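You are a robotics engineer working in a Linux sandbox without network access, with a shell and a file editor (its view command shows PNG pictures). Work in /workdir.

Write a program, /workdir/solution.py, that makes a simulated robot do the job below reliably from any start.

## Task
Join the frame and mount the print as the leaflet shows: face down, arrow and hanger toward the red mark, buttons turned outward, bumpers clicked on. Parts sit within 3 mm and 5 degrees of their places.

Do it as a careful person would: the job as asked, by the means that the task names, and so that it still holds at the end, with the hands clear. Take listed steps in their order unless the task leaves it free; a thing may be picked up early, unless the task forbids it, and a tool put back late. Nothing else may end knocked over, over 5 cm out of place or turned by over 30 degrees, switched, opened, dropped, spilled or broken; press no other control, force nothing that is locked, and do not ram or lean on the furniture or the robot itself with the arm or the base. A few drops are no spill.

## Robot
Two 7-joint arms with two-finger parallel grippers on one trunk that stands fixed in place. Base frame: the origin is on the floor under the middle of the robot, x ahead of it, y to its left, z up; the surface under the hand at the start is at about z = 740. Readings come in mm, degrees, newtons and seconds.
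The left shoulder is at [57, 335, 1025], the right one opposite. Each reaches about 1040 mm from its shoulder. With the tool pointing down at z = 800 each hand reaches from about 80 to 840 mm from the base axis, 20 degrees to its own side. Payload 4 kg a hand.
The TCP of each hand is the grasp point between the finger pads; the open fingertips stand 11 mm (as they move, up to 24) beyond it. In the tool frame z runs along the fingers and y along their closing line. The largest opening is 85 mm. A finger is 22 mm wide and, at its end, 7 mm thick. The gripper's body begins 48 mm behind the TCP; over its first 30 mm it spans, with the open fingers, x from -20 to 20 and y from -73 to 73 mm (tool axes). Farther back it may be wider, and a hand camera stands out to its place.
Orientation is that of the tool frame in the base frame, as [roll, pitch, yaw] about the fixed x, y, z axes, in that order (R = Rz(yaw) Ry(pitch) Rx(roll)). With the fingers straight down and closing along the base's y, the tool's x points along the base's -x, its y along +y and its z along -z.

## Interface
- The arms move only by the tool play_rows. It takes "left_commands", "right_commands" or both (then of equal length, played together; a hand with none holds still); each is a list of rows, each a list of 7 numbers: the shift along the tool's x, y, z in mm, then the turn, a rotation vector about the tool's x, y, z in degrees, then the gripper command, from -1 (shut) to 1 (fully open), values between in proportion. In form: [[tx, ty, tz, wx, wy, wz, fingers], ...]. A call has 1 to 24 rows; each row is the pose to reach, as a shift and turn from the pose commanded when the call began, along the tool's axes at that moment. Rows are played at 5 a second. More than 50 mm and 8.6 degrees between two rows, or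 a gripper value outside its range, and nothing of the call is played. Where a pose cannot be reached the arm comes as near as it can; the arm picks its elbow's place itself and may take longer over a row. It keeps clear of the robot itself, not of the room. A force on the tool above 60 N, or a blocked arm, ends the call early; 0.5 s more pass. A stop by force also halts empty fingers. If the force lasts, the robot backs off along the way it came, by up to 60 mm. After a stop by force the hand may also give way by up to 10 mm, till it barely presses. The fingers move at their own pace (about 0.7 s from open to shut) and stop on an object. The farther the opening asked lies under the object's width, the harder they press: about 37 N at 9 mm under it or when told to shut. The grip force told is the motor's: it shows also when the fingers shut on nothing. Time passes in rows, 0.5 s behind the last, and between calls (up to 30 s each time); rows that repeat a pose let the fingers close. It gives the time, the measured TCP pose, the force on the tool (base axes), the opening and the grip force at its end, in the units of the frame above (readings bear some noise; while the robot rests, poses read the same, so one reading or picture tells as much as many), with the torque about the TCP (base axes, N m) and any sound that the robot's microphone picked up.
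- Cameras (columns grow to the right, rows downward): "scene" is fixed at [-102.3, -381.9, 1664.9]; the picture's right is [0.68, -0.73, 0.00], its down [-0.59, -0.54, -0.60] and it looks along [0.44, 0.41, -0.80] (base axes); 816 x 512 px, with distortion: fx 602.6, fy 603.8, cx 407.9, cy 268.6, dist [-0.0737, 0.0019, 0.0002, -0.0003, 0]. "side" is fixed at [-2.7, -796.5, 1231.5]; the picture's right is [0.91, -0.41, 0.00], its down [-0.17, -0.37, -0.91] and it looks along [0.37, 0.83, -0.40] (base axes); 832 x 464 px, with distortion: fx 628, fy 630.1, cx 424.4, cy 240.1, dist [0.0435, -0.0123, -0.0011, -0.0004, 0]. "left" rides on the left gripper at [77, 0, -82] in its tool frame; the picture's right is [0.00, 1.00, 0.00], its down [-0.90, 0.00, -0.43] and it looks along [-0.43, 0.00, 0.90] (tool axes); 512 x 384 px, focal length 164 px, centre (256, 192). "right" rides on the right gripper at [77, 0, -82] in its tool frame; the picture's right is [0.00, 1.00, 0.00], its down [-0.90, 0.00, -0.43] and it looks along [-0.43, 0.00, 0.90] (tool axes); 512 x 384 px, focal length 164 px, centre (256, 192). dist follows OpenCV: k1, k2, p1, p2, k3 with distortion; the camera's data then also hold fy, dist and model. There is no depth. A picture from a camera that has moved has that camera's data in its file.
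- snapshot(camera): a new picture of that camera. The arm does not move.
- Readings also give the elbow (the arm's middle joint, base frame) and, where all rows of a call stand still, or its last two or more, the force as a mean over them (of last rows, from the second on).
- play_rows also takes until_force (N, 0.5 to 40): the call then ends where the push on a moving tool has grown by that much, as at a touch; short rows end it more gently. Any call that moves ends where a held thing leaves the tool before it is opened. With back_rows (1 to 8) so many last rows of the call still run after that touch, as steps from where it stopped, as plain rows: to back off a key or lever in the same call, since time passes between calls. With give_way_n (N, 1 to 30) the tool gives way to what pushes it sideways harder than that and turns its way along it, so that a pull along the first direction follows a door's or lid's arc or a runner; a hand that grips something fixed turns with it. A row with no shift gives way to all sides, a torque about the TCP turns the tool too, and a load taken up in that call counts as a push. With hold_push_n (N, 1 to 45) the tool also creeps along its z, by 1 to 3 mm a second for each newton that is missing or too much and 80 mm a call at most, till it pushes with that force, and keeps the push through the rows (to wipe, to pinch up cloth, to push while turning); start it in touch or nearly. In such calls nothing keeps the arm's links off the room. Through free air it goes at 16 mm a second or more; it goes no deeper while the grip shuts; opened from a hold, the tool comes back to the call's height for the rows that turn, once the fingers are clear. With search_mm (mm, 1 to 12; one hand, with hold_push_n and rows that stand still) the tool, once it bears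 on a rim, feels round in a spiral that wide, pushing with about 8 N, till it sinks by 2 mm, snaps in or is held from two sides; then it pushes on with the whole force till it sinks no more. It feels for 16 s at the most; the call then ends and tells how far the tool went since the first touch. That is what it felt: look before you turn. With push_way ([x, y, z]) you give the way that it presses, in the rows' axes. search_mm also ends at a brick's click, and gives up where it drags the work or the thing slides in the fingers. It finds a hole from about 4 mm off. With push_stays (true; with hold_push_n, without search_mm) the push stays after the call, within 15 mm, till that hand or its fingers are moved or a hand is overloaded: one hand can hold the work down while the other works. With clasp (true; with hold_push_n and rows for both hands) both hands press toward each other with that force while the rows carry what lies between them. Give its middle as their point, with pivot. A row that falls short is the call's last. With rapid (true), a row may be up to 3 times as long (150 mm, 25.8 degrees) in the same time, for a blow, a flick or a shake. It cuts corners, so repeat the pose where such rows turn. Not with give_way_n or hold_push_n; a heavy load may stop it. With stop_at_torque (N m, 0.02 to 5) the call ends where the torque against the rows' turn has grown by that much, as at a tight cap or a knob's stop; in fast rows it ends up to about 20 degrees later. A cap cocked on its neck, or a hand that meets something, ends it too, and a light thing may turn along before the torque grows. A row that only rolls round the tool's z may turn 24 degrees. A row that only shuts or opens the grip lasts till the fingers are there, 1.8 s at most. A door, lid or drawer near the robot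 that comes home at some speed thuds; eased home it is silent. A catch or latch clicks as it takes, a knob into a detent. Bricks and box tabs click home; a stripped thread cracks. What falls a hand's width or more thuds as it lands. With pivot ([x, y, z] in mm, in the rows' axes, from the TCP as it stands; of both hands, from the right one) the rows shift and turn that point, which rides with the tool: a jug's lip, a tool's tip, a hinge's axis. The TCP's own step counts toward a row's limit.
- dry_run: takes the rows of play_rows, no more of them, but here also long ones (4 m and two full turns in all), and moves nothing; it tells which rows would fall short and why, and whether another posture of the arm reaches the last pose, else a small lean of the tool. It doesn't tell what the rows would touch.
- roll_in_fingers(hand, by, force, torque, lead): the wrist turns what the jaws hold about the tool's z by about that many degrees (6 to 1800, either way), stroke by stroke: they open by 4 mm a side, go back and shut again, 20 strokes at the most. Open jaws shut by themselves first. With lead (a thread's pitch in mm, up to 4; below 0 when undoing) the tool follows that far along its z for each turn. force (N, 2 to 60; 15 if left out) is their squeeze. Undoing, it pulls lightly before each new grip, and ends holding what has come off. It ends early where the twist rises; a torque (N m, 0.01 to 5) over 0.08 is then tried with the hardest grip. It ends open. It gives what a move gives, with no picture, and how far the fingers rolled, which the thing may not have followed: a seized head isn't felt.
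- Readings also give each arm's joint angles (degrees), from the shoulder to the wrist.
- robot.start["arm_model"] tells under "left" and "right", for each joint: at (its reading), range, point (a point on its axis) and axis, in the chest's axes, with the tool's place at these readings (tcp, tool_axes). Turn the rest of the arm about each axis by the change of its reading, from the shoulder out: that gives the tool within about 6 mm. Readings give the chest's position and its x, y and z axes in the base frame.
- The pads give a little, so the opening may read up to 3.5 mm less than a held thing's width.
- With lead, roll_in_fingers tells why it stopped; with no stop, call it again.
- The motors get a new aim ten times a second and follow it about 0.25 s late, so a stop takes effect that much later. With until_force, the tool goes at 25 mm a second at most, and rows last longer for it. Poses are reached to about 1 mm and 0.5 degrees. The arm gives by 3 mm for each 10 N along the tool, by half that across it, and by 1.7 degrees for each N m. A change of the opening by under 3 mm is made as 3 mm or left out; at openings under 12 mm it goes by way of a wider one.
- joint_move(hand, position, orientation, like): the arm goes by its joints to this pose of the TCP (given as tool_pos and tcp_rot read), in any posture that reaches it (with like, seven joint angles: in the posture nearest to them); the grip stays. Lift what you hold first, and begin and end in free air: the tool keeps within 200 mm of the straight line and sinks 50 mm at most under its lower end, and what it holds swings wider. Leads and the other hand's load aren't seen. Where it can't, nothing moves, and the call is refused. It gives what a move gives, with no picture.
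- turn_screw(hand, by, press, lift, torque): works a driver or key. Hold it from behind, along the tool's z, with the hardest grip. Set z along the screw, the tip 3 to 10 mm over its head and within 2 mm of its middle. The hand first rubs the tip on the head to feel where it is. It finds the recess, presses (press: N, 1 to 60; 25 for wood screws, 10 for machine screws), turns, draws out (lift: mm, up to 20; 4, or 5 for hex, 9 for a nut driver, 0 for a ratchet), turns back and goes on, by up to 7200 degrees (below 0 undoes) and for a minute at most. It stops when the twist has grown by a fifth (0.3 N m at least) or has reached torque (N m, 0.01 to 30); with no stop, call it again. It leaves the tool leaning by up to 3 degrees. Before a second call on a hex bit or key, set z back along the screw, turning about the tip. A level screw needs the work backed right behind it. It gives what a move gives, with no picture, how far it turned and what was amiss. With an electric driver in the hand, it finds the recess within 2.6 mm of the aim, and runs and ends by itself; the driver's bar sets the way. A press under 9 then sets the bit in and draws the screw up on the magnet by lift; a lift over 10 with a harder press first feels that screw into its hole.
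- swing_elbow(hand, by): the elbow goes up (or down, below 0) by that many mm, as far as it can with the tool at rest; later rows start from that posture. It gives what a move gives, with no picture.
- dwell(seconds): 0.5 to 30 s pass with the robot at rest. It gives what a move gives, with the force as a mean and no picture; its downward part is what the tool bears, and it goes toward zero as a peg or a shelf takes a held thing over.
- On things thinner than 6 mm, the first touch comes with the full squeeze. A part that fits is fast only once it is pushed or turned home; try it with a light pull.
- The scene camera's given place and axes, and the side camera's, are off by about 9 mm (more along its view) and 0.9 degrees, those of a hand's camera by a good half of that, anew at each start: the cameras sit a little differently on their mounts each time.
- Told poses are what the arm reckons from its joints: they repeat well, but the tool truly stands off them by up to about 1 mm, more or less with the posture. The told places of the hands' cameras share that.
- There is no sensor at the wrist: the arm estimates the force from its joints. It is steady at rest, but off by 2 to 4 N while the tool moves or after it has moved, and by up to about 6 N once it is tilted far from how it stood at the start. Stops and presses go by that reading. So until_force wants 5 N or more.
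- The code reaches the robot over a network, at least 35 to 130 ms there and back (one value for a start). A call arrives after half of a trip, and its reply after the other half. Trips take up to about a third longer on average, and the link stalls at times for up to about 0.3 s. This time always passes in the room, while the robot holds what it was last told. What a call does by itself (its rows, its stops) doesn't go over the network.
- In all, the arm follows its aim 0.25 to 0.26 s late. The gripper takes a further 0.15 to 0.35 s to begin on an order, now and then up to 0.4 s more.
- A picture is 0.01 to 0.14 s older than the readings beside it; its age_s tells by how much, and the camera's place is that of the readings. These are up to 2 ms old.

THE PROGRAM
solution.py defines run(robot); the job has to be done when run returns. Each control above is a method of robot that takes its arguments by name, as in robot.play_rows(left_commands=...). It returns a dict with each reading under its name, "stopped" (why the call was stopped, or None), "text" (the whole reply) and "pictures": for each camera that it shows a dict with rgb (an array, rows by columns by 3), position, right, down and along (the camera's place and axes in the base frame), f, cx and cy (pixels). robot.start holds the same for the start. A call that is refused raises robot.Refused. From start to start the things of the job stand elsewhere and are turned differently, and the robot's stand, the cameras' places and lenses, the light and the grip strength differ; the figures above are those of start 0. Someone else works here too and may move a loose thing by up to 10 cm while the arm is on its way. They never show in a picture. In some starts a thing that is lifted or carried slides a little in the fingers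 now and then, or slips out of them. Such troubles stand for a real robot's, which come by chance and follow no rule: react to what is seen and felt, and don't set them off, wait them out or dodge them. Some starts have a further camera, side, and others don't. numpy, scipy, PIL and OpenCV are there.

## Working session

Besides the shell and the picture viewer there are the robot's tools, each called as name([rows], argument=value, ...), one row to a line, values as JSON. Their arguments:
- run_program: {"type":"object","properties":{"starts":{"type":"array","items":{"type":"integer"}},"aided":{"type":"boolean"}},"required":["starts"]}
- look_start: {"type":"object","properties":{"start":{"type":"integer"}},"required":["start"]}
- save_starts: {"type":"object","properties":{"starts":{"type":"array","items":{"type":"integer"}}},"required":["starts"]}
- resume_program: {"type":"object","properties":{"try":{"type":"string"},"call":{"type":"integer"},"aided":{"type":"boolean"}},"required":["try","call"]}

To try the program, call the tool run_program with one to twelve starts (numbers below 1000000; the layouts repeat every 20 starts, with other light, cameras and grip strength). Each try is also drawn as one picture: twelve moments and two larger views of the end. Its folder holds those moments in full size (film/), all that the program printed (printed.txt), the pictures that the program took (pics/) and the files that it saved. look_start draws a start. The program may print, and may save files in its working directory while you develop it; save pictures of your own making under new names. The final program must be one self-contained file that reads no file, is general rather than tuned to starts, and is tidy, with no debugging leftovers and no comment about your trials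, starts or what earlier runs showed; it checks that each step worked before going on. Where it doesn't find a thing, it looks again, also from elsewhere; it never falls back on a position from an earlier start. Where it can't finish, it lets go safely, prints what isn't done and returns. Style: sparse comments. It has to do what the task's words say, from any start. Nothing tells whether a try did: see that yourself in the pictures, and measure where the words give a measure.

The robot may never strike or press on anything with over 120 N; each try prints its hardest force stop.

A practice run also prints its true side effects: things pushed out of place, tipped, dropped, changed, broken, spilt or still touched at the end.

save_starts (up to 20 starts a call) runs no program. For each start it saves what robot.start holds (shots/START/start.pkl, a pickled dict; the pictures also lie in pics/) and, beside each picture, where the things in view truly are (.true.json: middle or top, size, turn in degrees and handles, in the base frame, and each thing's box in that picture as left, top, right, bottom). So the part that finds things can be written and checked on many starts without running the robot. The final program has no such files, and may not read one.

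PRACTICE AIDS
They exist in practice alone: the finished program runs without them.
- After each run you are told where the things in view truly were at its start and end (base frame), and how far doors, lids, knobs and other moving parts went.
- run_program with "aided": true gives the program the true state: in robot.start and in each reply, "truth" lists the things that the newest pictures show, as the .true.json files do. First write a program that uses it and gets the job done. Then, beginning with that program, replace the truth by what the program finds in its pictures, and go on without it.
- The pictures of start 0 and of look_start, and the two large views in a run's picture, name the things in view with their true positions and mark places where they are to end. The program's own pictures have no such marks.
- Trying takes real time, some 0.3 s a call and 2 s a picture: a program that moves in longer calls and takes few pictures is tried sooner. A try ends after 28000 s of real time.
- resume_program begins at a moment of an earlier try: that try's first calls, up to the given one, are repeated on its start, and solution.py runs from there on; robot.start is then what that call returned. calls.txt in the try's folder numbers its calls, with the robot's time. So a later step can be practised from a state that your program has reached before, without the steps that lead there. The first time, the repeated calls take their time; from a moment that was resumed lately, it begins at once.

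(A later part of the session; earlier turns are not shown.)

```bash
cd /workdir && grep -n -E "^(def|class) |^    def " solution.py
```

```text
26:class Trouble(Exception):
30:class Upset(Trouble):
34:def turn(v):
38:def rotvec(R):
42:def rz(a):
47:def wrap(a, period=360.0):
51:def axes(pose):
56:def angles(R, near):
64:def placed(points, at):
68:def local(points, at):
72:def beside(at, x, y, z, yaw=0.0):
76:def box(xs, ys, zs):
80:def tip(gap):
85:def bearing(a, b):
89:def apart(a, b):
93:class Hand:
96:    def __init__(self, robot, name):
110:    def read(self, reply):
117:    def rebase(self, by):
122:    def margin(self, point, lean=(0, 0)):
127:    def nearest(self, point, lean=(0, 0)):
133:    def twist(self, yaw):
137:    def yaws(self, yaw, period):
142:    def rows(self, poses):
146:    def play(self, poses, bears=False, **how):
176:    def go(self, to=None, yaw=None, lean=None, step=40, rate=8, **how):
196:    def unfold(self, pose):
206:    def keep_elbow(self, low, high):
211:    def height(self, z, **how):
214:    def shift(self, by, **how):
217:    def carry(self, grip, place, tilt=(0, 0), **how):
223:    def bring(self, point, to, R, **how):
227:    def stay(self, rows=1, **how):
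230:    def grip(self, opening):
235:    def settle(self, to, yaw=None, within=0.6, tries=3):
243:    def let_go(self):
250:    def look(self):
255:class View:
258:    def __init__(self, picture, hand):
267:    def remount(self, mount):
271:    def mask_fingers(self, m):
282:    def soft(self):
285:    def cover(self, bodies):
293:    def pix(self, points):
297:    def ground(self, uv, z):
301:    def plan(self, image, at, half, res):
308:    def edges(self, lines, image, reach, least):
330:    def misfit(self, lines, found):
336:def balanced(raw, gain):
346:def sample(image, uv):
351:def pale(view):
355:def blue(view):
359:def ruddy(view):
363:def dark(view):
367:def tints(view, blur=0.8):
373:def loop(n, first=0):
377:def hull(view, points):
382:def fit(views, shape, guess, spread, feature, reaches, pairs=hull, least=3.0):
415:def moulding(half):
421:def on_board(x, y, margin=0):
425:def find_plate(view):
443:def balance(view, jig):
450:def calibrate(views, jig, mount):
452:    def seen_as(points):
467:    def errors(x):
476:def hue(view):
481:def wood(view, jig):
488:def long_sides(mask, at, res):
497:def fit_moulding(view, mask, half, guess):
499:    def shape(x):
511:def find_mouldings(view, jig, half):
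530:def find_stray(views, jig, half, near, laid):
552:def outline_strength(view, a, b):
564:def find_sheets(views, jig):
566:    def strength(xs, ys):
583:def face(views, foot, side):
590:def name_sheets(views, feet):
592:    def edge_tint(foot):
597:    def reds(foot):
607:def ridges(view, blur):
614:def sheet_axes(poses):
619:def loose_corners(poses):
623:def held_corners(holds):
629:def outline_scores(views, images, corners):
641:def trace_sheet(views, poses, corners, strides, weight):
643:    def score(poses):
658:def find_held_sheet(views, pose):
660:    def pinched(holds):
669:def resting_poses(near, count=30000):
677:def bowtie(length, end, neck):
687:def wings(view, points):
694:def unlike(view, kind):
699:def grey(view):
704:def specks(view, kind):
722:def fit_key(view, foot):
726:def fit_bumper(view, foot):
743:def match_lie(view, foot, kind):
745:    def crisp(image):
764:def brass(view):
768:def fit_button(view, shut):
775:def find_stud(view, guess):
786:def lattice(xs, ys, zs):
791:def gripper(gap):
803:def clearance(pose, points, blocks):
814:class Job:
815:    def __init__(self, robot):
823:    def at(self, x, y, z, yaw=0.0):
827:    def ground(self, point):
835:    def blocks(self):
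846:    def room(self, pose, opening):
849:    def park(self, hand):
854:    def use(self, hand):
860:    def reaching(self, place):
864:    def travel(self, pose):
876:    def visit(self, x, y, z, yaw):
883:    def look_down(self, point):
892:    def feel(self, spot, level, force=6):
902:    def press(self, force, more=0):
910:    def survey(self):
945:    def survey_racks(self):
957:    def sight_jig(self):
968:    def sighted_mouldings(self, half, goal):
977:    def draw_near(self, place):
991:    def lift_moulding(self, place, yaw):
1011:    def plan_turn(self, place, goal):
1020:    def take_moulding(self, half, goal):
1041:    def held_moulding(self, half, grip):
1054:    def return_moulding(self):
1061:    def clear_stray(self, half, near):
1083:    def seat_long(self, grip, goal):
1092:    def seat_short(self, grip, goal):
1101:    def nudge_short(self, goal):
1110:    def lay_moulding(self, half, goal):
1137:    def lay_frame(self):
1142:    def small_parts(self, view, kind):
1157:    def examine(self, spot, kind, sighted=False):
1169:    def find_part(self, kind, hand):
1193:    def plan_pinch(self, hand, foot, tips, sides, pitches, shifts=(0,)):
1212:    def plan_fetch(self, hand, foot, lie, upright, missed):
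1229:    def pinch(self, foot, pose, opening, refit):
1248:    def put_down(self, pitch=None):
1264:    def drag(self, foot, lie):
1277:    def fetch(self, kind, hand):
1303:    def insert_key(self, grip, socket):
1324:    def key_home(self, socket):
1344:    def set_part(self, kind, spot, enter, home):
1369:    def join_frame(self):
1376:    def level_tool(self, roll, pitch, bank=0):
1380:    def grip_edge(self, hand, edge, R, bite, thick):
1385:    def grip_top(self, top, thick):
1390:    def face_racks(self):
1397:    def sight_fallen(self, near, upper, rack):
1417:    def plan_scoop(self, middle, S):
1430:    def recover_sheet(self, middle, S, top, thick):
1456:    def take_sheet(self, x, y, passed, thick):
1472:    def fetch_sheet(self, thick):
1498:    def held_sheet(self):
1506:    def lay_sheet(self, thick, level):
1529:    def sweep(self, way, wall):
1540:    def lies_flat(self, level):
1547:    def bed_sheet(self, level):
1554:    def mount_sheet(self, thick):
1567:    def mount_print(self):
1575:    def swing_button(self, button, by):
1589:    def turn_button(self, shut):
1607:    def turn_buttons(self):
1612:    def slip_on(self, grip, stud):
1624:    def bumper_home(self, stud):
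1635:    def set_bumpers(self):
1641:def run(robot):
```

```bash
cd /workdir && sed -n 1,254p solution.py
```

```text
"""Joins a picture frame face down in its jig and mounts the print. Units: mm, degrees, N."""
from collections import namedtuple
from contextlib import suppress
from functools import cache, cached_property, partial
from itertools import product

import cv2
import numpy as np
from scipy import ndimage
from scipy.optimize import least_squares
from scipy.spatial.transform import Rotation

TABLE = 740.0
BOARD = TABLE + 12
FLOOR = BOARD + 10
BRACKET = BOARD + 18
TOP = FLOOR + 19
LIP = FLOOR + 5
LONG, SHORT = 119.0, 94.0
BITE = 14.0
DOWN = np.diag([-1.0, 1.0, -1.0])
POSTURE = [-20, 15, -35, 90, 10, 80, 90]
SLACK = np.array([1.2, 1.2, 1.2, 0.4, 0.4, 0.4])


class Trouble(Exception):
    """A step cannot be finished."""


class Upset(Trouble):
    """A move was stopped, or the held thing has left the fingers."""


def turn(v):
    return Rotation.from_rotvec(v, degrees=True).as_matrix()


def rotvec(R):
    return Rotation.from_matrix(R).as_rotvec(degrees=True)


def rz(a):
    c, s = np.cos(np.radians(a)), np.sin(np.radians(a))
    return np.array([[c, -s, 0], [s, c, 0], [0, 0, 1.0]])


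def wrap(a, period=360.0):
    return (a + period / 2) % period - period / 2


def axes(pose):
    """A pose is x, y, z, the yaw of the upright tool, and its lean about the base's x and y."""
    return turn([pose[4], pose[5], 0]) @ rz(pose[3]) @ DOWN


def angles(R, near):
    """The yaw and lean of these tool axes, with the yaw next to near."""
    hinge = np.cross([0, 0, -1.0], R[:, 2])
    size = np.linalg.norm(hinge)
    lean = hinge / max(size, 1e-9) * np.degrees(np.arctan2(size, -R[2, 2]))
    return near + wrap(rotvec(turn(lean).T @ R @ DOWN)[2] - near), lean[:2]


def placed(points, at):
    return np.asarray(points, float) @ rz(at[3]).T + at[:3]


def local(points, at):
    return (np.asarray(points, float) - at[:3]) @ rz(at[3])


def beside(at, x, y, z, yaw=0.0):
    return np.r_[placed([x, y, z], at), at[3] + yaw]


def box(xs, ys, zs):
    return np.array([[x, y, z] for z in zs for x in xs for y in ys], float)


def tip(gap):
    """How far the fingertips stand beyond the TCP at this opening."""
    return 23.8 - 57.15 * (1 - np.sqrt(1 - ((gap / 2 - 4.8) / 57.15) ** 2))


def bearing(a, b):
    return np.degrees(np.arctan2(b[1] - a[1], b[0] - a[0]))


def apart(a, b):
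    return np.linalg.norm(np.subtract(a[:2], b[:2]))


class Hand:
    """One arm. want is the pose last asked for, aim the commanded pose as far as it is known, pose the measured one."""

    def __init__(self, robot, name):
        self.robot, self.name, self.side = robot, name, 1 if name == "left" else -1
        model = robot.start["arm_model"][name]
        joints = np.array(model["point"])
        self.shoulder = robot.start["chest position"] + joints[1]
        self.wrist = np.linalg.norm(model["tcp"] - joints[5])
        self.reach = np.linalg.norm(joints[3] - joints[1]) + np.linalg.norm(joints[5] - joints[3]) - 30
        self.gain, self.mount, self.datum, self.aim = np.ones(3), np.zeros(6), np.zeros(3), np.zeros(6)
        self.home = np.array([420, 430 * self.side, 1070, 90 * self.side, 0, 0])
        self.heard, self.lost = "", False
        self.read(robot.start)
        self.aim, self.want = self.pose.copy(), self.pose.copy()
        self.opening = min(self.gap, 85.0)

    def read(self, reply):
        R = Rotation.from_euler("xyz", reply[self.name + "_tcp_rot"], degrees=True).as_matrix()
        self.pose = np.r_[reply[self.name + "_tool_pos"] - self.datum, *angles(R, self.aim[3])]
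        self.gap, self.elbow = reply[self.name + "_finger_gap"], reply[self.name + "_elbow"][2]
        self.force = np.array(reply[self.name + "_wrist_force"])
        self.heard += "".join(line for line in reply["text"].splitlines() if line.startswith("heard"))

    def rebase(self, by):
        self.datum += by
        for pose in self.want, self.aim, self.pose:
            pose[:3] -= by

    def margin(self, point, lean=(0, 0)):
        """How far the tool at this point is from the ends of the arm's reach."""
        span = np.linalg.norm(point[:3] + self.wrist * turn([*lean[:2], 0])[:, 2] - self.shoulder)
        return min(self.reach - span, span - 275)

    def nearest(self, point, lean=(0, 0)):
        point = np.array(point[:3], float)
        out = np.r_[(point - self.shoulder)[:2], 0] / apart(point, self.shoulder)
        return min((point + d * out for d in range(-300, 301, 5) if self.margin(point + d * out, lean) >= 0),
                   key=lambda p: apart(p, point), default=point)

    def twist(self, yaw):
        """How far this yaw is from the middle of the wrist's range; 150 can be reached."""
        return abs(yaw - 135 * self.side)

    def yaws(self, yaw, period):
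        """The equal yaws that the wrist can take, nearest to the present one first."""
        first = self.want[3] + wrap(yaw - self.want[3], period)
        return sorted((a for a in first + period * np.arange(-6, 7) if self.twist(a) <= 150), key=lambda a: abs(a - self.want[3]))

    def rows(self, poses):
        R, grip = axes(self.aim), float(np.clip(2 * self.opening / 85 - 1, -1, 1))
        return [[*map(float, R.T @ (q[:3] - self.aim[:3])), *map(float, rotvec(R.T @ axes(q))), grip] for q in poses]

    def play(self, poses, bears=False, **how):
        """Goes through the poses; tells whether a touch that was asked for ended it."""
        while len(poses):
            part, poses = np.array(poses[:20]), poses[20:]
            reply = self.robot.play_rows(**{self.name + "_commands": self.rows(part)}, **how)
            far = np.abs(part[-1] - self.aim).max() > 12
            self.aim = part[-1].copy()
            self.read(reply)
            why, off = reply["stopped"] or "", self.pose - self.aim
            free = not bears and not how
            if free and not why and np.linalg.norm(self.force) > 10 and np.linalg.norm(off[:3]) > 3:
                self.want = self.pose.copy()
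                raise Upset(f"the {self.name} hand met something")
            if why or "hold_push_n" in how:
                self.aim = self.pose.copy()
                self.want[:3] = self.pose[:3]
            elif free and (far or np.abs(off).max() > 3):
                self.aim += off - 0.7 * np.clip(off, -SLACK, SLACK)
            self.lost = "left the tool" in why
            if self.lost and self.opening > 0:
                break
            if "as was asked" in why and not self.lost:
                return True
            if why:
                self.want = self.pose.copy()
                raise Upset(f"the {self.name} hand was stopped: {why}")
            if np.abs(self.aim - part[-1]).max() > 10:
                break
        return False

    def go(self, to=None, yaw=None, lean=None, step=40, rate=8, **how):
        """Tells whether it ended at a touch."""
        if to is not None:
            self.want[:3] = to[:3]
        if yaw is not None:
            self.want[3] = yaw
        if lean is not None:
            self.want[4:] = lean
        goal = self.want.copy()
        for last in False, False, True:
            way, before = goal - self.aim, self.pose
            n = max(1, int(np.ceil(max(np.linalg.norm(way[:3]) / step, (abs(way[3]) + np.linalg.norm(way[4:])) / rate))))
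            self.want = goal.copy()
            if self.play([self.aim + way * k / n for k in range(1, n + 1)], **how):
                if last or np.linalg.norm((self.pose - before)[:3]) < 2:  # the force reading is noisy: a touch has to repeat
                    return True
            elif how or np.abs(self.pose - goal).max() < 4:
                return False
        raise Trouble(f"the {self.name} hand cannot reach where it was sent")

    def unfold(self, pose):
        """Goes to a pose in a posture that leaves the wrist its whole range."""
        self.want = np.array(pose, float)
        euler = Rotation.from_matrix(axes(self.want)).as_euler("xyz", degrees=True)
        position = self.want[:3] + self.datum
        reply = self.robot.joint_move(hand=self.name, position=position.tolist(), orientation=euler.tolist(), like=POSTURE)
        self.aim = self.want.copy()
        self.read(reply)
        self.aim = self.pose.copy()

    def keep_elbow(self, low, high):
        by = float(np.clip(self.elbow, low, high) - self.elbow)
        if abs(by) > 20:
            self.read(self.robot.swing_elbow(hand=self.name, by=by))

    def height(self, z, **how):
        return self.go([*self.want[:2], z], **how)

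    def shift(self, by, **how):
        return self.go(self.want[:3] + by, **how)

    def carry(self, grip, place, tilt=(0, 0), **how):
        """Brings the held thing, which lies at grip from the upright tool, to a place; tilt is about the place's x and y."""
        yaw = self.want[3] + wrap(place[3] - grip[3] - self.want[3])
        lean = rz(place[3])[:, :2] @ tilt
        return self.go(place[:3] - turn(lean) @ rz(yaw) @ grip[:3], yaw, lean[:2], **how)

    def bring(self, point, to, R, **how):
        """Turns the tool to the axes R and takes a point, given in its axes, to a place."""
        return self.go(to[:3] - R @ point, *angles(R, self.want[3]), **how)

    def stay(self, rows=1, **how):
        return self.play([self.aim] * rows, bears=True, **how)

    def grip(self, opening):
        self.opening = opening
        self.stay()
        return self.gap

    def settle(self, to, yaw=None, within=0.6, tries=3):
        """Goes there and corrects the sideways error that the readings show."""
        self.go(to, yaw)
        for _ in range(tries):
            if apart(self.pose, to) <= within:
                break
            self.shift(np.r_[0.8 * (np.asarray(to[:2]) - self.pose[:2]), 0])

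    def let_go(self):
        """Sets down whatever it may hold where it is, and rises."""
        if self.opening == 0 and self.gap > 0.5 and not self.lost:
            self.height(TABLE + 25, step=4, until_force=8)
        self.grip(min(max(self.gap + 14, 26), 85))
        self.height(max(self.want[2] + 30, 850))

    def look(self):
        self.read(self.robot.dwell(seconds=0.5))
        return View(self.robot.snapshot(camera=self.name)["pictures"][self.name], self)
```

```bash
cd /workdir && cat src/e_job.py
```

```text
class Job:
    def __init__(self, robot):
        self.left, self.right = Hand(robot, "left"), Hand(robot, "right")
        self.hand = self.right
        self.jig = None
        self.stack = FLOOR
        self.laid, self.racks, self.sheets = [], [], []
        self.passed, self.others, self.last, self.origin = [], [], None, None

    def at(self, x, y, z, yaw=0.0):
        """A place given from the jig's middle, x toward the red mark; z is the base's."""
        return np.r_[placed([x, y, 0], self.jig)[:2], z, self.jig[3] + yaw]

    def ground(self, point):
        """The height of the top under a point."""
        x, y, _ = local(point[:3], self.jig)
        for (a, b), level in ((66, 91), self.stack), ((SHORT, LONG), TOP), ((108, 133), FLOOR):
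            if abs(x) < a and abs(y) < b:
                return level
        return BOARD if on_board(x, y) else TABLE

    def blocks(self):
        """What the hand has to keep clear of; the leaflet stands beyond the board."""
        out = [(self.at(0, 0, FLOOR), 108, 133), (self.at(280, 70, 1000), 100, 380)]
        out += [(beside(self.at(*spot), 0, 3, 0), half, 17) for half, spot in self.laid]
        for i, j in CORNERS:
            out += [(self.at(82 * i, 125 * j, BRACKET), 24, 6), (self.at(100 * i, 107 * j, BRACKET), 6, 24)]
            out += [(self.at(86 * i, 137 * j, BOARD + 6), 12, 4), (self.at(112 * i, 111 * j, BOARD + 6), 4, 12)]
        out += [(np.r_[foot[:2], foot[2] + 13, 0], 8, 8) for foot in self.others]
        out += [(self.at(x, y + 79 * k, BRACKET + 1), 9, 11) for x, y in self.racks for k in (1, -1)]
        return out + [(self.at(x, y, BOARD + 130), 6, 90) for x, y, _ in self.sheets]

    def room(self, pose, opening):
        return clearance(pose, gripper(round(opening)), self.blocks())

    def park(self, hand):
        if hand.want[2] < 940:
            hand.go(hand.nearest([*hand.want[:2], 940]), lean=(0, 0))
        hand.go(hand.home, hand.home[3], (0, 0))

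    def use(self, hand):
        if hand is not self.hand:
            self.park(self.hand)
            self.hand = hand
        return hand

    def reaching(self, place):
        """The hand to use at a place: the present one if it will do."""
        return max((self.left, self.right), key=lambda h: min(h.margin(place), 40) + 1e-3 * (h is self.hand))

    def travel(self, pose):
        """Goes over to a pose, as low as the way is clear; the fingers change their opening on the way."""
        hand = self.hand
        gaps = np.linspace(hand.gap, hand.opening, int(abs(hand.gap - hand.opening) / 20) + 2)
        for z in 828, 860, 905, 940:
            a, b = (np.r_[hand.nearest([*p[:2], max(p[2], z)], p[4:]), p[3:]] for p in (hand.want, pose))
            if all(self.room(p, gap) > 8 for p in np.linspace(a, b, 25)[1:] for gap in gaps):
                break
        for p in a, b, pose:
            if np.abs(p - hand.want).max() > 0.5:
                hand.go(p, p[3], p[4:])

    def visit(self, x, y, z, yaw):
        """Looks from a place over the board, or from as near to it as the arm comes."""
        hand, spot = self.hand, self.at(x, y, z, yaw)
        hand.opening = 85
        self.travel(np.r_[hand.nearest(spot), min(spot[3] + 360 * np.arange(-1, 2), key=hand.twist), 0, 0])
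        return hand.look()

    def look_down(self, point):
        """Looks with the camera straight over a point, or failing that from high over it."""
        hand = self.hand
        poses = (np.r_[beside(np.r_[point[:2], z, yaw], 77, 0, 0), 0, 0]
                 for z in (823, 850, 880, 925) for yaw in hand.yaws(self.jig[3], 45))
        high = np.r_[hand.nearest([*point[:2], 940]), hand.want[3], 0, 0]
        self.travel(next((p for p in poses if hand.margin(p) > 10 and self.room(p, hand.opening) > 8), high))
        return hand.look()

    def feel(self, spot, level, force=6):
        """Sets the shut fingertips down at a spot; gives the height of the touch over the level."""
        hand = self.hand
        over = level + tip(0) + 24
        hand.height(max(hand.want[2], over))
        hand.go([*spot[:2], over], lean=(0, 0))
        hand.grip(0)
        hand.height(over - 31, step=3, until_force=force)
        log('felt', hand.pose[2] - level - tip(0))
        return hand.pose[2] - level - tip(0)

    def press(self, force, more=0):
        """Presses where the fingertips stand; more is a further way in mm."""
        hand = self.hand
        hand.stay(8, hold_push_n=force)
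        if more:
            hand.play([hand.aim - [0, 0, more, 0, 0, 0]] * 3, bears=True)
        log('pressed', hand.pose[2] - tip(0), hand.force)
        hand.height(hand.pose[2] + 45)

    def survey(self):
        """Finds the jig; with each hand, feels the height of its floor and calibrates the camera on it."""
        for hand in self.left, self.right:
            hand.unfold(hand.home)
        for x, y in (440, 0), (440, 130), (440, -130), (560, 0), (340, 0):
            self.right.go(self.right.nearest([x, y, 1030 if x > 500 else 1000]), 0, (0, 0))
            self.jig = find_plate(self.right.look())
            if self.jig is not None:
                break
        else:
            raise Trouble("the jig was not found")
        for hand in self.right, self.left:
            self.use(hand)
            s = hand.side
            hand.go(self.at(0, 0, 940), self.jig[3] + 90 * s)
            hand.gain = balance(hand.look(), self.jig)
            log('gain', hand.gain)
            rise = self.feel(self.jig, FLOOR)
            if not -6 < rise < 15:
                raise Trouble("the jig's floor was not felt")
            hand.rebase([0, 0, rise])
            hand.height(860)
            for d in 0, 15, -15:
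                views = [self.visit(x + d, y, z, yaw) for x, y, z, yaw in ((0, 20 * s, 860, 90 * s), (-20, 0, 860, 180), (20, 0, 860, 0),
                                                                          (30, -120 * s, 930, 0), (30, 120 * s, 930, 0))]
                jig, mount, share = calibrate(views, self.jig, hand.mount)
                if share > 0.6:
                    break
            else:
                raise Trouble(f"the {hand.name} camera could not be calibrated on the jig")
            hand.mount = mount
            if hand is self.right:
                self.jig = jig
            hand.rebase([*(jig - self.jig)[:2], 0])
            log(hand.name, jig, hand.mount, share, hand.datum)
        self.survey_racks()

    def survey_racks(self):
        self.use(self.left)
        for d in 0, 15, -15:
            views = [self.visit(x + d + 77, 295, 930, 0) for x in (-200, -120, -35, 50)]
            found = find_sheets(views, self.jig)
            log('sheets', np.ravel(found))
            if min(score for _, _, score in found) > 0.33:
                self.racks = [(x, y) for x, y, _ in found]
                named = name_sheets(views, [self.at(*rack, BOARD) for rack in self.racks])
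                self.sheets = [(*local(foot[:3], self.jig)[:2], turned) for foot, turned in named]
                log('named', np.ravel(self.sheets))
                return
        raise Trouble("the four sheets were not found in their racks")

    def sight_jig(self):
        """The board is loose, so the jig is looked up again."""
        for spot in (0, 20 * self.hand.side, 880, 90 * self.hand.side), (-20, 0, 900, 180), (20, 0, 900, 0):
            view = self.visit(*spot)
            jig, share = max((fit([view], partial(placed, BRACKETS), self.jig + [x, y, 0, 0], [8, 8, 0, 1.5], pale, (4, 2), BRACKET_BACKS)
                              for x, y in product((0, -7, 7, -14, 14), repeat=2)), key=lambda t: t[1])
            log('jig', jig - self.jig, share)
            if share > (0.6 if apart(jig, self.jig) < 3 else 0.85):
                self.jig = jig
                return view
        raise Trouble("the jig was not found again")

    def sighted_mouldings(self, half, goal):
        """Looks over the board's right end from one spot after another; the handiest mouldings come first."""
        def effort(place):
            return abs(wrap(place[3] - goal[3])) / 20 - min(self.hand.margin(place + [0, 0, 45, 0]), 40) - self.ground(place)

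        yaw = 90 * self.hand.side
        for spot in (-30, -320, 960, yaw), (-30, -400, 920, yaw), (60, -300, 940, 180), (-60, -280, 940, 0), (0, -180, 960, 270):
            yield from sorted(find_mouldings(self.visit(*spot), self.jig, half), key=effort)

    def draw_near(self, place):
        """Slides a moulding to where the upright hand can take it; the grip is off its middle and leans as the reach needs."""
        hand = self.hand
        holds = sorted(product(range(-50, 51, 25), range(-15, 16, 5), range(-20, 21, 5)), key=lambda h: np.abs(h) @ [1, 12, 5])
        x, *tilt = max(holds, key=lambda h: min(hand.margin(beside(place, h[0], 0, 15), rz(place[3])[:2, :2] @ h[1:]), -10))
        tips = np.array([0, 0, -tip(28), 180 * np.round((place[3] - hand.want[3]) / 180)])
        hand.opening = 46
        hand.carry(tips, beside(place, x, 0, 25), tilt)
        hand.carry(tips, beside(place, x, 0, -8), tilt, step=3, until_force=8)
        if hand.grip(0) > 20:
            hand.shift([*(hand.nearest(place + [0, 0, 30, 0]) - place[:3])[:2], 1], step=5, until_force=15)
        log('slid', x, tilt, hand.gap, hand.force)
        hand.grip(46)
        hand.shift([0, 0, 45])

    def lift_moulding(self, place, yaw):
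        """Gives the moulding's place from the tool, or None. Beside a neighbour the fingers go down less open."""
        hand = self.hand
        if self.ground(place) == TABLE:
            place[2] = TABLE + 24 + self.feel(place, TABLE + 24)
            hand.shift([0, 0, 12])
        for opening in 42, 33:
            hand.opening = opening
            hand.settle([*place[:2], place[2] + tip(42) + 6], yaw)
            if not hand.height(place[2] - 11.5 + tip(28), step=4, until_force=8):
                break
        held = hand.pose[2] - tip(28) < place[2] - 6 and 23 < hand.grip(0) < 30
        grip = np.r_[local(place[:3], hand.pose), wrap(place[3] - hand.pose[3])]
        if not held:
            hand.grip(36)
        elif self.origin is None or self.ground(place) == BOARD:
            self.origin = place
        hand.height(830)
        return grip if held else None

    def plan_turn(self, place, goal):
        """The tool's yaws for taking a moulding and for laying it, within the wrist's range and clear of the leaflet."""
        hand = self.hand

        def cost(plan):
            twist, room = max(map(hand.twist, plan)), self.room(np.r_[place[:2], 840, plan[0], 0, 0], 85)
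            return max(twist, 150), twist + 0.1 * abs(plan[0] - plan[1]) - 3 * min(room, 0)
        return min(((a, a + wrap(goal[3] - place[3]) + k) for a in hand.yaws(place[3], 180) for k in (0, 360, -360)), key=cost)

    def take_moulding(self, half, goal):
        """Lifts a moulding; gives its place from the tool, and the tool's yaw at the goal."""
        hand = self.hand
        for place in self.sighted_mouldings(half, goal):
            for _ in range(5):
                start, end = self.plan_turn(place, goal)
                hand.opening = 85
                hand.go(hand.nearest([*place[:2], 840]), start, (0, 0))
                before, place = place, min(find_mouldings(hand.look(), self.jig, half), key=lambda p: apart(p, place), default=None)
                log('moulding', before, place)
                if place is None:
                    break
                if apart(place, before) > 8 or abs(wrap(place[3] - before[3])) > 5:
                    continue
                if hand.margin(place + [0, 0, 45, 0]) < -15:
                    self.draw_near(place)
                    continue
                grip = self.lift_moulding(place, start + wrap(place[3] - start, 180))
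                if grip is not None:
                    return grip, end + wrap(place[3] - before[3])
        raise Trouble("a moulding was not found")

    def held_moulding(self, half, grip):
        """Shows the moulding against the jig's floor; gives where it is in the hand, or None if it hangs amiss."""
        hand = self.hand
        yaw = hand.yaws(self.jig[3] + 90, 180)[0]
        hand.go(placed([30, 0, 0], np.r_[self.jig[:2], 830, yaw]), yaw, (0, 0))
        view = hand.look()

        def shape(x):
            return placed(placed(moulding(half) @ turn([0, x[4], 0]).T, x), view.pose)
        tries = [fit([view], shape, [x, *grip[1:], 0], [8, 0.7, 1.5, 0.5, 2], lambda v: -blue(v), (7, 3, 2)) for x in range(-72, 73, 12)]
        seen, share = max(tries, key=lambda t: t[1])
        log('held', grip, seen, share)
        return np.r_[seen[:2], grip[2], seen[3]] if share > 0.8 and abs(seen[0]) < 25 and abs(seen[4]) < 2.7 else None

    def return_moulding(self):
        """Lays the held moulding down where one was last taken from the board."""
        hand = self.hand
        hand.height(845)
        hand.go([*self.origin[:2], 845], hand.yaws(self.origin[3], 180)[0], (0, 0))
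        hand.let_go()

    def clear_stray(self, half, near):
        """Finds a moulding that fell or did not sit; unless it lies free on the board, it is laid back there."""
        hand = self.hand
        x, y, _ = local(near[:3], self.jig)
        views = [self.visit(min(x, 60), y, 930, yaw) for yaw in (90, 270)]
        place = find_stray(views, self.jig, half, near, [placed(moulding(h), self.at(*spot)) for h, spot in self.laid])
        if place is None or any(apart(p, place) < 20 and abs(local(p[:3], self.jig)[1]) > 133 + half
                                for p in find_mouldings(views[0], self.jig, half)):
            return
        yaw = min(hand.yaws(place[3], 180), key=hand.twist)
        poses = [np.r_[beside(place, x, 0, tip(28) - 5)[:3], yaw, 0, 0] for x in (0, 20, -20, 40, -40)]
        pose = max(poses, key=lambda p: min(self.room(p, 50), 3))
        hand.go([*pose[:2], 860], yaw)
        top = place[2] + 8 + self.feel(pose, place[2] + 8)
        hand.shift([0, 0, 12])
        hand.grip(52)
        hand.height(top - 11 + tip(28), step=4, until_force=8)
        if 20 < hand.grip(0) < 36:
            return self.return_moulding()
        hand.grip(52)
        hand.height(860)

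    def seat_long(self, grip, goal):
        """One tip goes in first and finds its bracket, so that the other clears its own."""
        hand = self.hand
        hand.carry(grip, beside(goal, -2.5, 3, 24), (0, 2.5))
        hand.carry(grip, beside(goal, -2.5, 3, 7.7), (0, 2.5), step=4, until_force=8)
        for x, y, z, pitch in (3, 3, 7.7, 2.5), (2.5, 3, 2.5, 0), (2, 3, -3, 0), (0, -4, -1, 0):
            hand.carry(grip, beside(goal, x, y, z), (0, pitch), step=2, rate=1, bears=True)
        hand.grip(42)

    def seat_short(self, grip, goal):
        """Goes in over the brackets; pushed into the mitres, it lines up and sinks."""
        hand = self.hand
        hand.carry(grip, beside(goal, 0, -5, 26))
        hand.carry(grip, beside(goal, 0, -5, 11), step=4, until_force=8)
        hand.carry(grip, beside(goal, 0, 3, 11), step=3, bears=True)
        hand.carry(grip, beside(goal, 0, 3, -2), step=3, until_force=10)
        hand.grip(42)

    def nudge_short(self, goal):
        hand = self.hand
        hand.height(TOP + tip(0) + 25)
        hand.grip(42)
        grip = np.array([0, 0, 11.5 - tip(28), 180 * np.round((goal[3] - hand.want[3]) / 180)])
        hand.carry(grip, beside(goal, 0, -2, 30))
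        for y, z in (-2, 3), (11.5, 3), (0, 1), (11.5, 1), (0, 1), (0, 30):
            hand.carry(grip, beside(goal, 0, y, z), step=6, until_force=20)

    def lay_moulding(self, half, goal):
        hand = self.use(self.right if self.right.margin(goal) > 0 else self.left)
        stray = None
        for _ in range(6):
            try:
                if stray is not None:
                    self.clear_stray(half, stray)
                grip, yaw = self.take_moulding(half, goal)
                grip, stray = self.held_moulding(half, grip), None
                if grip is None:
                    self.return_moulding()
                    continue
                hand.go(self.at(0, 0, 830), yaw)
                (self.seat_long if half == LONG else self.seat_short)(grip, goal)
                rise = self.feel(goal, TOP, 9)
                if rise > 1.5 and half == SHORT:
                    self.nudge_short(goal)
                    rise = self.feel(goal, TOP, 9)
                hand.height(835)
                if abs(rise) < 1.5:
                    return
                stray = goal
            except Upset:
                stray = hand.pose.copy()
                hand.let_go()
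        raise Trouble("a moulding did not go into the jig")

    def lay_frame(self):
        for half, spot in (LONG, (80, 0, TOP, 90)), (LONG, (-80, 0, TOP, -90)), (SHORT, (0, 105, TOP, 180)), (SHORT, (0, -105, TOP, 0)):
            self.lay_moulding(half, self.at(*spot))
            self.laid.append((half, spot))
```

```bash
cd /workdir && awk '$2>380' runs/070_start136/calls.txt | awk '{printf "%s:%s:%s ", $1,$2,substr($4,1,4)}' | fold -w 220; echo; ls runs/070_start136/pics | grep png | tr '\n' ' '; echo; cat dev/hooks.py
```

```text
270:381.9:play 271:384.0:play 272:385.1:play 273:386.9:play 274:388.1:play 275:389.7:play 276:391.2:play 277:391.9:play 278:393.2:play 279:395.8:play 280:397.1:play 281:398.1:play 282:399.6:play 283:401.1:play 284:402.8:
play 285:403.9:play 286:404.9:play 287:405.9:play 288:406.9:play 289:408.6:play 290:409.4:play 291:410.1:play 292:411.5:play 293:414.1:play 294:415.3:play 295:416.1:play 296:419.3:play 297:420.3:dwel 298:420.4:snap 299:4
25.0:play 300:426.2:play 301:427.3:dwel 302:427.4:snap 303:431.2:play 304:432.0:play 305:432.9:play 306:435.3:play 307:438.0:play 308:439.2:play 309:439.9:play 310:441.3:play 311:443.0:play 312:444.9:play 313:445.9:play 
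314:448.9:play 315:453.0:play 316:454.1:play 317:455.2:play 318:456.2:play 319:460.9:play 320:461.7:play 321:462.7:dwel 322:462.8:snap 323:467.8:play 324:468.5:play 325:469.6:dwel 326:469.6:snap 327:471.4:play 328:472.7:
play 329:474.3:play 330:475.4:play 331:478.0:play 332:479.0:dwel 333:479.1:snap 334:482.4:play 335:483.6:play 336:484.9:play 337:486.2:play 338:488.1:play 339:489.2:play 340:490.6:play 341:491.3:play 342:492.1:play 343:4
93.4:play 344:496.0:play 345:497.2:play 346:498.0:play 347:499.3:play 348:500.1:play 349:501.7:play 350:502.9:play 351:503.9:play 352:504.9:play 353:505.9:play 354:507.8:play 355:508.5:play 356:509.2:play 357:510.6:play 
358:513.1:play 359:514.4:play 360:515.2:play 361:518.6:play 362:519.6:dwel 363:519.7:snap 364:524.3:play 365:525.5:play 366:526.5:dwel 367:526.5:snap 368:530.5:play 369:531.3:play 370:532.2:play 371:533.9:play 372:536.6:
play 373:537.8:play 374:538.6:play 375:540.1:play 376:541.9:play 377:543.2:play 378:544.1:play 379:547.1:play 380:551.0:play 381:552.1:play 382:553.2:play 383:554.4:play 384:559.1:play 385:559.8:play 386:560.9:dwel 387:5
60.9:snap 388:565.9:play 389:566.6:play 390:567.7:dwel 391:567.7:snap 392:569.4:play 393:570.8:play 394:572.4:play 395:573.5:play 396:576.8:play 397:577.8:dwel 398:577.9:snap 399:581.0:play 400:582.3:play 401:583.7:play 
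402:584.8:play 403:586.7:play 404:587.9:play 405:589.4:play 406:590.9:play 407:592.4:play 408:593.8:play 409:596.4:play 410:597.7:play 411:598.4:play 412:599.8:play 413:600.5:play 414:602.2:play 415:603.3:play 416:604.3:
play 417:605.3:play 418:606.3:play 419:608.0:play 420:608.8:play 421:609.5:play 422:610.9:play 423:613.5:play 424:615.0:play 425:616.4:play 426:617.2:play 427:620.6:play 428:621.7:dwel 429:621.7:snap 430:623.6:play 431:6
24.7:dwel 432:624.7:snap 433:626.4:play 434:627.8:play 435:629.1:play 436:630.0:play 437:632.5:play 438:633.5:dwel 439:633.6:snap 440:636.8:play 441:638.7:play 442:640.8:play 443:641.9:play 444:643.4:play 445:644.5:play 
446:646.0:play 447:646.8:play 448:647.5:play 449:649.4:play 450:652.0:play 451:653.2:play 452:653.9:play 453:655.3:play 454:656.0:play 455:657.7:play 456:658.8:play 457:659.8:play 458:660.8:play 459:661.8:play 460:663.5:
play 461:664.3:play 462:665.0:play 463:666.9:play 464:669.4:play 465:670.6:play 466:671.4:play 467:674.6:play 468:675.6:dwel 469:675.7:snap 470:680.3:play 471:681.5:play 472:682.5:dwel 473:682.5:snap 474:686.4:play 475:6
87.2:play 476:687.9:play 477:689.5:play 478:692.1:play 479:693.2:play 480:693.9:play 481:695.5:play 482:697.2:play 483:698.6:play 484:699.5:play 485:701.9:play 486:706.0:play 487:707.0:play 488:708.1:play 489:709.1:play 
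490:713.6:play 491:714.7:dwel 492:714.7:snap 493:719.5:play 494:720.6:dwel 495:720.6:snap 496:722.0:play 497:722.8:play 498:724.1:play 499:726.2:play 500:727.1:play 501:729.8:play 502:730.9:dwel 503:730.9:snap 504:734.1:
play 505:735.3:play 506:736.6:play 507:737.8:play 508:739.2:play 509:740.3:play 510:741.5:play 511:742.2:play 512:743.0:play 513:744.8:play 514:747.3:play 515:748.6:play 516:749.3:play 517:750.7:play 518:751.4:play 519:7
53.1:play 520:754.2:play 521:755.2:play 522:756.2:play 523:757.2:play 524:759.0:play 525:759.7:play 526:760.4:play 527:762.3:play 528:764.6:play 529:765.8:play 530:766.6:play 531:769.8:play 532:770.9:dwel 533:770.9:snap 
534:775.6:play 535:776.7:play 536:777.7:dwel 537:777.8:snap 538:781.9:play 539:782.7:play 540:783.4:play 541:785.2:play 542:787.7:play 543:788.9:play 544:789.8:play 545:791.3:play 546:793.0:play 547:794.4:play 548:795.3:
play 549:797.6:play 550:801.7:play 551:802.6:play 552:803.8:play 553:804.7:play 554:809.3:play 555:810.3:dwel 556:810.3:snap 557:815.3:play 558:816.3:dwel 559:816.4:snap 560:817.6:play 561:818.3:play 562:819.1:play 563:8
20.4:play 564:822.3:play 565:823.2:play 566:826.0:play 567:827.0:dwel 568:827.0:snap 569:830.2:play 570:831.4:play 571:832.7:play 572:833.9:play 573:835.4:play 574:836.5:play 575:837.6:play 576:838.5:play 577:839.3:play 
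578:840.6:play 579:843.0:play 580:844.2:play 581:844.9:play 582:846.3:play 583:847.0:play 584:848.7:play 585:849.8:play 586:850.8:play 587:851.8:play 588:852.8:play 589:854.5:play 590:855.3:play 591:856.0:play 592:857.4:
play 593:859.9:play 594:861.2:play 595:862.0:play 596:865.3:play 597:866.3:dwel 598:866.4:snap 599:871.1:play 600:872.2:play 601:873.3:dwel 602:873.3:snap 603:877.5:play 604:878.2:play 605:879.0:play 606:880.6:play 607:8
83.2:play 608:884.3:play 609:885.0:play 610:886.6:play 611:888.3:play 612:889.7:play 613:890.6:play 614:892.9:play 615:897.1:play 616:898.2:play 617:899.5:play 618:900.7:play 619:905.3:play 620:906.3:dwel 621:906.4:snap 
622:911.2:play 623:912.3:dwel 624:912.3:snap 625:914.3:play 626:915.1:play 627:915.8:play 628:917.1:play 629:919.0:play 630:919.9:play 631:922.5:play 632:923.5:dwel 633:923.6:snap 634:927.0:play 635:928.1:play 636:929.5:
play 637:930.6:play 638:932.3:play 639:933.6:play 640:935.2:play 641:935.9:play 642:936.7:play 643:938.2:play 644:940.9:play 645:942.1:play 646:943.0:play 647:944.3:play 648:945.1:play 649:946.7:play 650:947.9:play 651:9
48.9:play 652:949.9:play 653:950.9:play 654:952.6:play 655:953.4:play 656:954.1:play 657:955.5:play 658:958.0:play 659:959.2:play 660:960.0:play 661:963.3:play 662:964.4:dwel 663:964.4:snap 664:969.1:play 665:970.3:play 
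666:971.3:dwel 667:971.3:snap 668:976.2:play 669:976.9:play 670:977.7:play 671:979.4:play 672:982.1:play 673:983.2:play 674:983.9:play 675:985.5:play 676:987.2:play 677:988.9:play 678:990.1:play 679:991.5:play 680:992.2:
play 681:995.5:play 682:996.5:dwel 683:996.5:snap 684:1001.3:play 685:1002.4:play 686:1003.5:dwel 687:1003.5:snap 688:1008.0:play 689:1008.8:play 690:1009.7:play 691:1011.2:play 692:1013.6:play 693:1014.8:play 694:1015.5
:play 695:1016.9:play 696:1018.6:play 697:1019.9:play 698:1020.9:play 699:1023.0:play 700:1027.0:play 701:1028.0:play 702:1029.1:play 703:1030.1:play 704:1034.6:play 705:1035.7:dwel 706:1035.7:snap 707:1040.8:play 708:10
41.8:dwel 709:1041.8:snap 710:1043.6:play 711:1045.0:play 712:1046.3:play 713:1047.2:play 714:1049.8:play 715:1050.8:dwel 716:1050.9:snap 717:1054.2:play 718:1055.3:play 719:1056.7:play 720:1057.8:play 721:1059.5:play 72
2:1060.7:play 723:1061.6:play 724:1062.3:play 725:1063.1:play 726:1064.4:play 727:1066.9:play 728:1068.0:play 729:1068.8:play 730:1070.1:play 731:1070.9:play 732:1072.5:play 733:1073.7:play 734:1074.7:play 735:1075.7:pla
y 736:1076.7:play 737:1078.4:play 738:1079.2:play 739:1079.9:play 740:1081.2:play 741:1083.6:play 742:1084.8:play 743:1085.6:play 744:1086.9:play 745:1087.7:play 746:1088.8:play 747:1091.9:play 748:1092.7:play 749:1093.4
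:play 
000_left.png 000_right.png 000_scene.png 000_side.png 006_right.png 010_right.png 021_right.png 025_right.png 030_right.png 033_right.png 037_right.png 043_left.png 054_left.png 058_left.png 063_left.png 066_left.png 070_left.png 074_left.png 077_left.png 080_left.png 084_left.png 090_right.png 094_right.png 106_right.png 126_right.png 129_right.png 145_right.png 150_right.png 153_right.png 157_right.png 172_right.png 176_right.png 180_right.png 183_right.png 198_right.png 203_right.png 224_right.png 227_right.png 239_right.png 243_right.png 264_right.png 267_right.png 277_right.png 295_right.png 299_right.png 307_right.png 339_right.png 343_right.png 364_right.png 369_right.png 376_right.png 408_right.png 412_right.png 433_right.png 437_right.png 445_right.png 477_right.png 480_right.png 487_right.png 519_right.png 523_right.png 543_right.png 546_right.png 554_right.png 585_right.png 589_right.png 609_right.png 612_right.png 621_right.png 652_right.png 656_right.png 676_right.png 679_right.png 688_right.png 719_right.png 723_right.png 740_right.png 744_right.png 764_right.png 767_right.png 774_right.png 

import pickle, sys, os, time as _t
np.set_printoptions(precision=2,suppress=True,linewidth=220)
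def log(*a):
    with open('log.txt','a') as f: print(' '.join(str(x) for x in a).replace('  ',' ').replace('  ',' ').replace('  ',' '),file=f)
_play=Hand.play
def play(s,poses,**how):
    goal=np.array(poses[-1])
    try: r=_play(s,poses,**how)
    except Exception as e:
        log('!!',s.name[0],goal,'pose',s.pose,repr(e)[:300]); raise
    log(f'#{CALLS[0]}',s.name[0],goal,'err',s.pose-goal,'gap',s.gap,'el',round(s.elbow),'F',s.force,'T',np.array(s.robot.last[s.name+'_torque']),how or '','TOUCH' if r else '',[l[:110] for l in s.robot.last['text'].split('\n') if not l.startswith(('time_s','left_','right_','chest','stops so')) and 'as was asked' not in l and 'joints allow' not in l] or '','q',np.array(s.robot.last[s.name+'_joint angles']).round().astype(int))
    return r
Hand.play=play
_look=Hand.look; NV=[0]; CALLS=[0]
def look(s):
    v=_look(s); NV[0]+=1
    d=dict(v.__dict__); d.pop('soft',0); d['rgb']=v.rgb.astype(np.uint8); d['free']=v.free.astype(np.uint8)
    pickle.dump(d,open(f'v{NV[0]}.pkl','wb')); log('VIEW',NV[0],s.name,v.pose); return v
Hand.look=look
class Count:
    def __init__(s,r): s.r=r; s.start=r.start; s.Refused=r.Refused
    def __getattr__(s,n):
        f=getattr(s.r,n)
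        def g(**k):
            o=f(**k); CALLS[0]+=1; s.last=o; return o
        return g
def save(job,tag):
    d={k:v for k,v in job.__dict__.items() if k not in('robot','left','right','hand') and not callable(v)}; d['hand']=job.hand.name
    for n in('left','right'): d[n]={k:v for k,v in getattr(job,n).__dict__.items() if k!='robot' and not callable(v)}
    d['calls']=CALLS[0]
    pickle.dump(d,open(f'state_{tag}.pkl','wb')); log('STATE',tag,'call',CALLS[0])
def load(robot,path):
    job=Job(Count(robot)); d=pickle.load(open('/workdir/runs/'+path+'.pkl','rb')); CALLS[0]=d.pop('calls')
    for n in('left','right'): getattr(job,n).__dict__.update(d.pop(n))
    job.__dict__.update(d); job.hand=getattr(job,d['hand']); return job
def things(job):
    if 'truth' not in job.hand.robot.start: return ''
    o=job.hand.robot.snapshot(camera=job.hand.name)
    return [(t['name'][:7],t['centre'],t.get('yaw'),t.get('tilt')) for t in o.get('truth',[]) if t.get('tilt',0)%90 and 'button'!=t['name'][-6:]]
def match(robot,pattern):
    import glob
    def off(d):
        n=pickle.load(open(d,'rb'))['calls']
        return abs(float(open(os.path.dirname(d)+'/calls.txt').read().split('\n')[n-1].split()[1])-robot.start['time_s'])
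    ds=sorted(glob.glob('/workdir/runs/'+pattern+'.pkl'),key=off); log('MATCH',robot.start['time_s'],[(d[14:-4],round(off(d),2)) for d in ds[:3]])
    assert off(ds[0])<2
    return load(robot,ds[0][14:-4])

_run=run
def run(robot):
    try: _run(Count(robot))
    except Exception:
        import traceback; log(traceback.format_exc()); raise
def resync(job,robot,**yaws):
    for n in('left','right'):
        h=getattr(job,n); h.aim[3]=yaws.get(n,h.aim[3]); h.read(robot.start); h.aim=h.pose.copy(); h.want=h.pose.copy(); h.opening=round(h.gap)
def tell(job,cam='scene',pat=('mould','key','mount','acryl')):
    o=job.hand.robot.snapshot(camera=cam); J=np.r_[job.jig[:2],0]
    print(' | '.join(f"{t['name'][:5]} {np.round(np.array(t['centre'])-J).astype(int).tolist()} {t.get('yaw')} {t.get('tilt','')}" for t in o.get('truth',[]) if any(p in t['name'] for p in pat)))
def sheet_truth(job,pat,cam='scene'):
    o=job.hand.robot.snapshot(camera=cam); J=np.r_[job.jig[:2],0]
    for t in o.get('truth',[]):
        if pat in t['name'] and 'button ' not in t['name']+' ': print(t['name'],np.round(np.array(t['centre'])-J).astype(int).tolist(),t.get('yaw'),t.get('tilt'),t.get('foot_top_z'))
def drop_after(job,name,when):
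    "practice only: opens the fingers when the held hand passes a condition"
    h=getattr(job,name); base=h.play
    def p(poses,**how):
        if h.opening==0:
            for k,q in enumerate(poses):
                if when(np.r_[local(q[:3],job.jig)[:2],q[2:]]):
                    del h.play
                    if k: base(poses[:k],**how)
                    h.opening=12; h.stay(3); h.opening=0; h.stay(); h.lost=True; h.want=h.pose.copy(); log('DROPPED',h.pose); raise Upset('dropped')
        return base(poses,**how)
    h.play=p
def watch(job):
    _sf=job.sight_fallen
    def sf(*a):
        try: r=_sf(*a); print('seen',local(r[0],job.jig+[0,0,-BRACKET,0]),r[1].T.ravel()); return r
        finally: sheet_truth(job,job.pat,'left'); save(job,'x')
    job.sight_fallen=sf
    _ts=job.take_sheet
    def ts(x,y,passed,t):
        if passed: sheet_truth(job,job.pat)
        _ts(x,y,passed,t)
    job.take_sheet=ts
```

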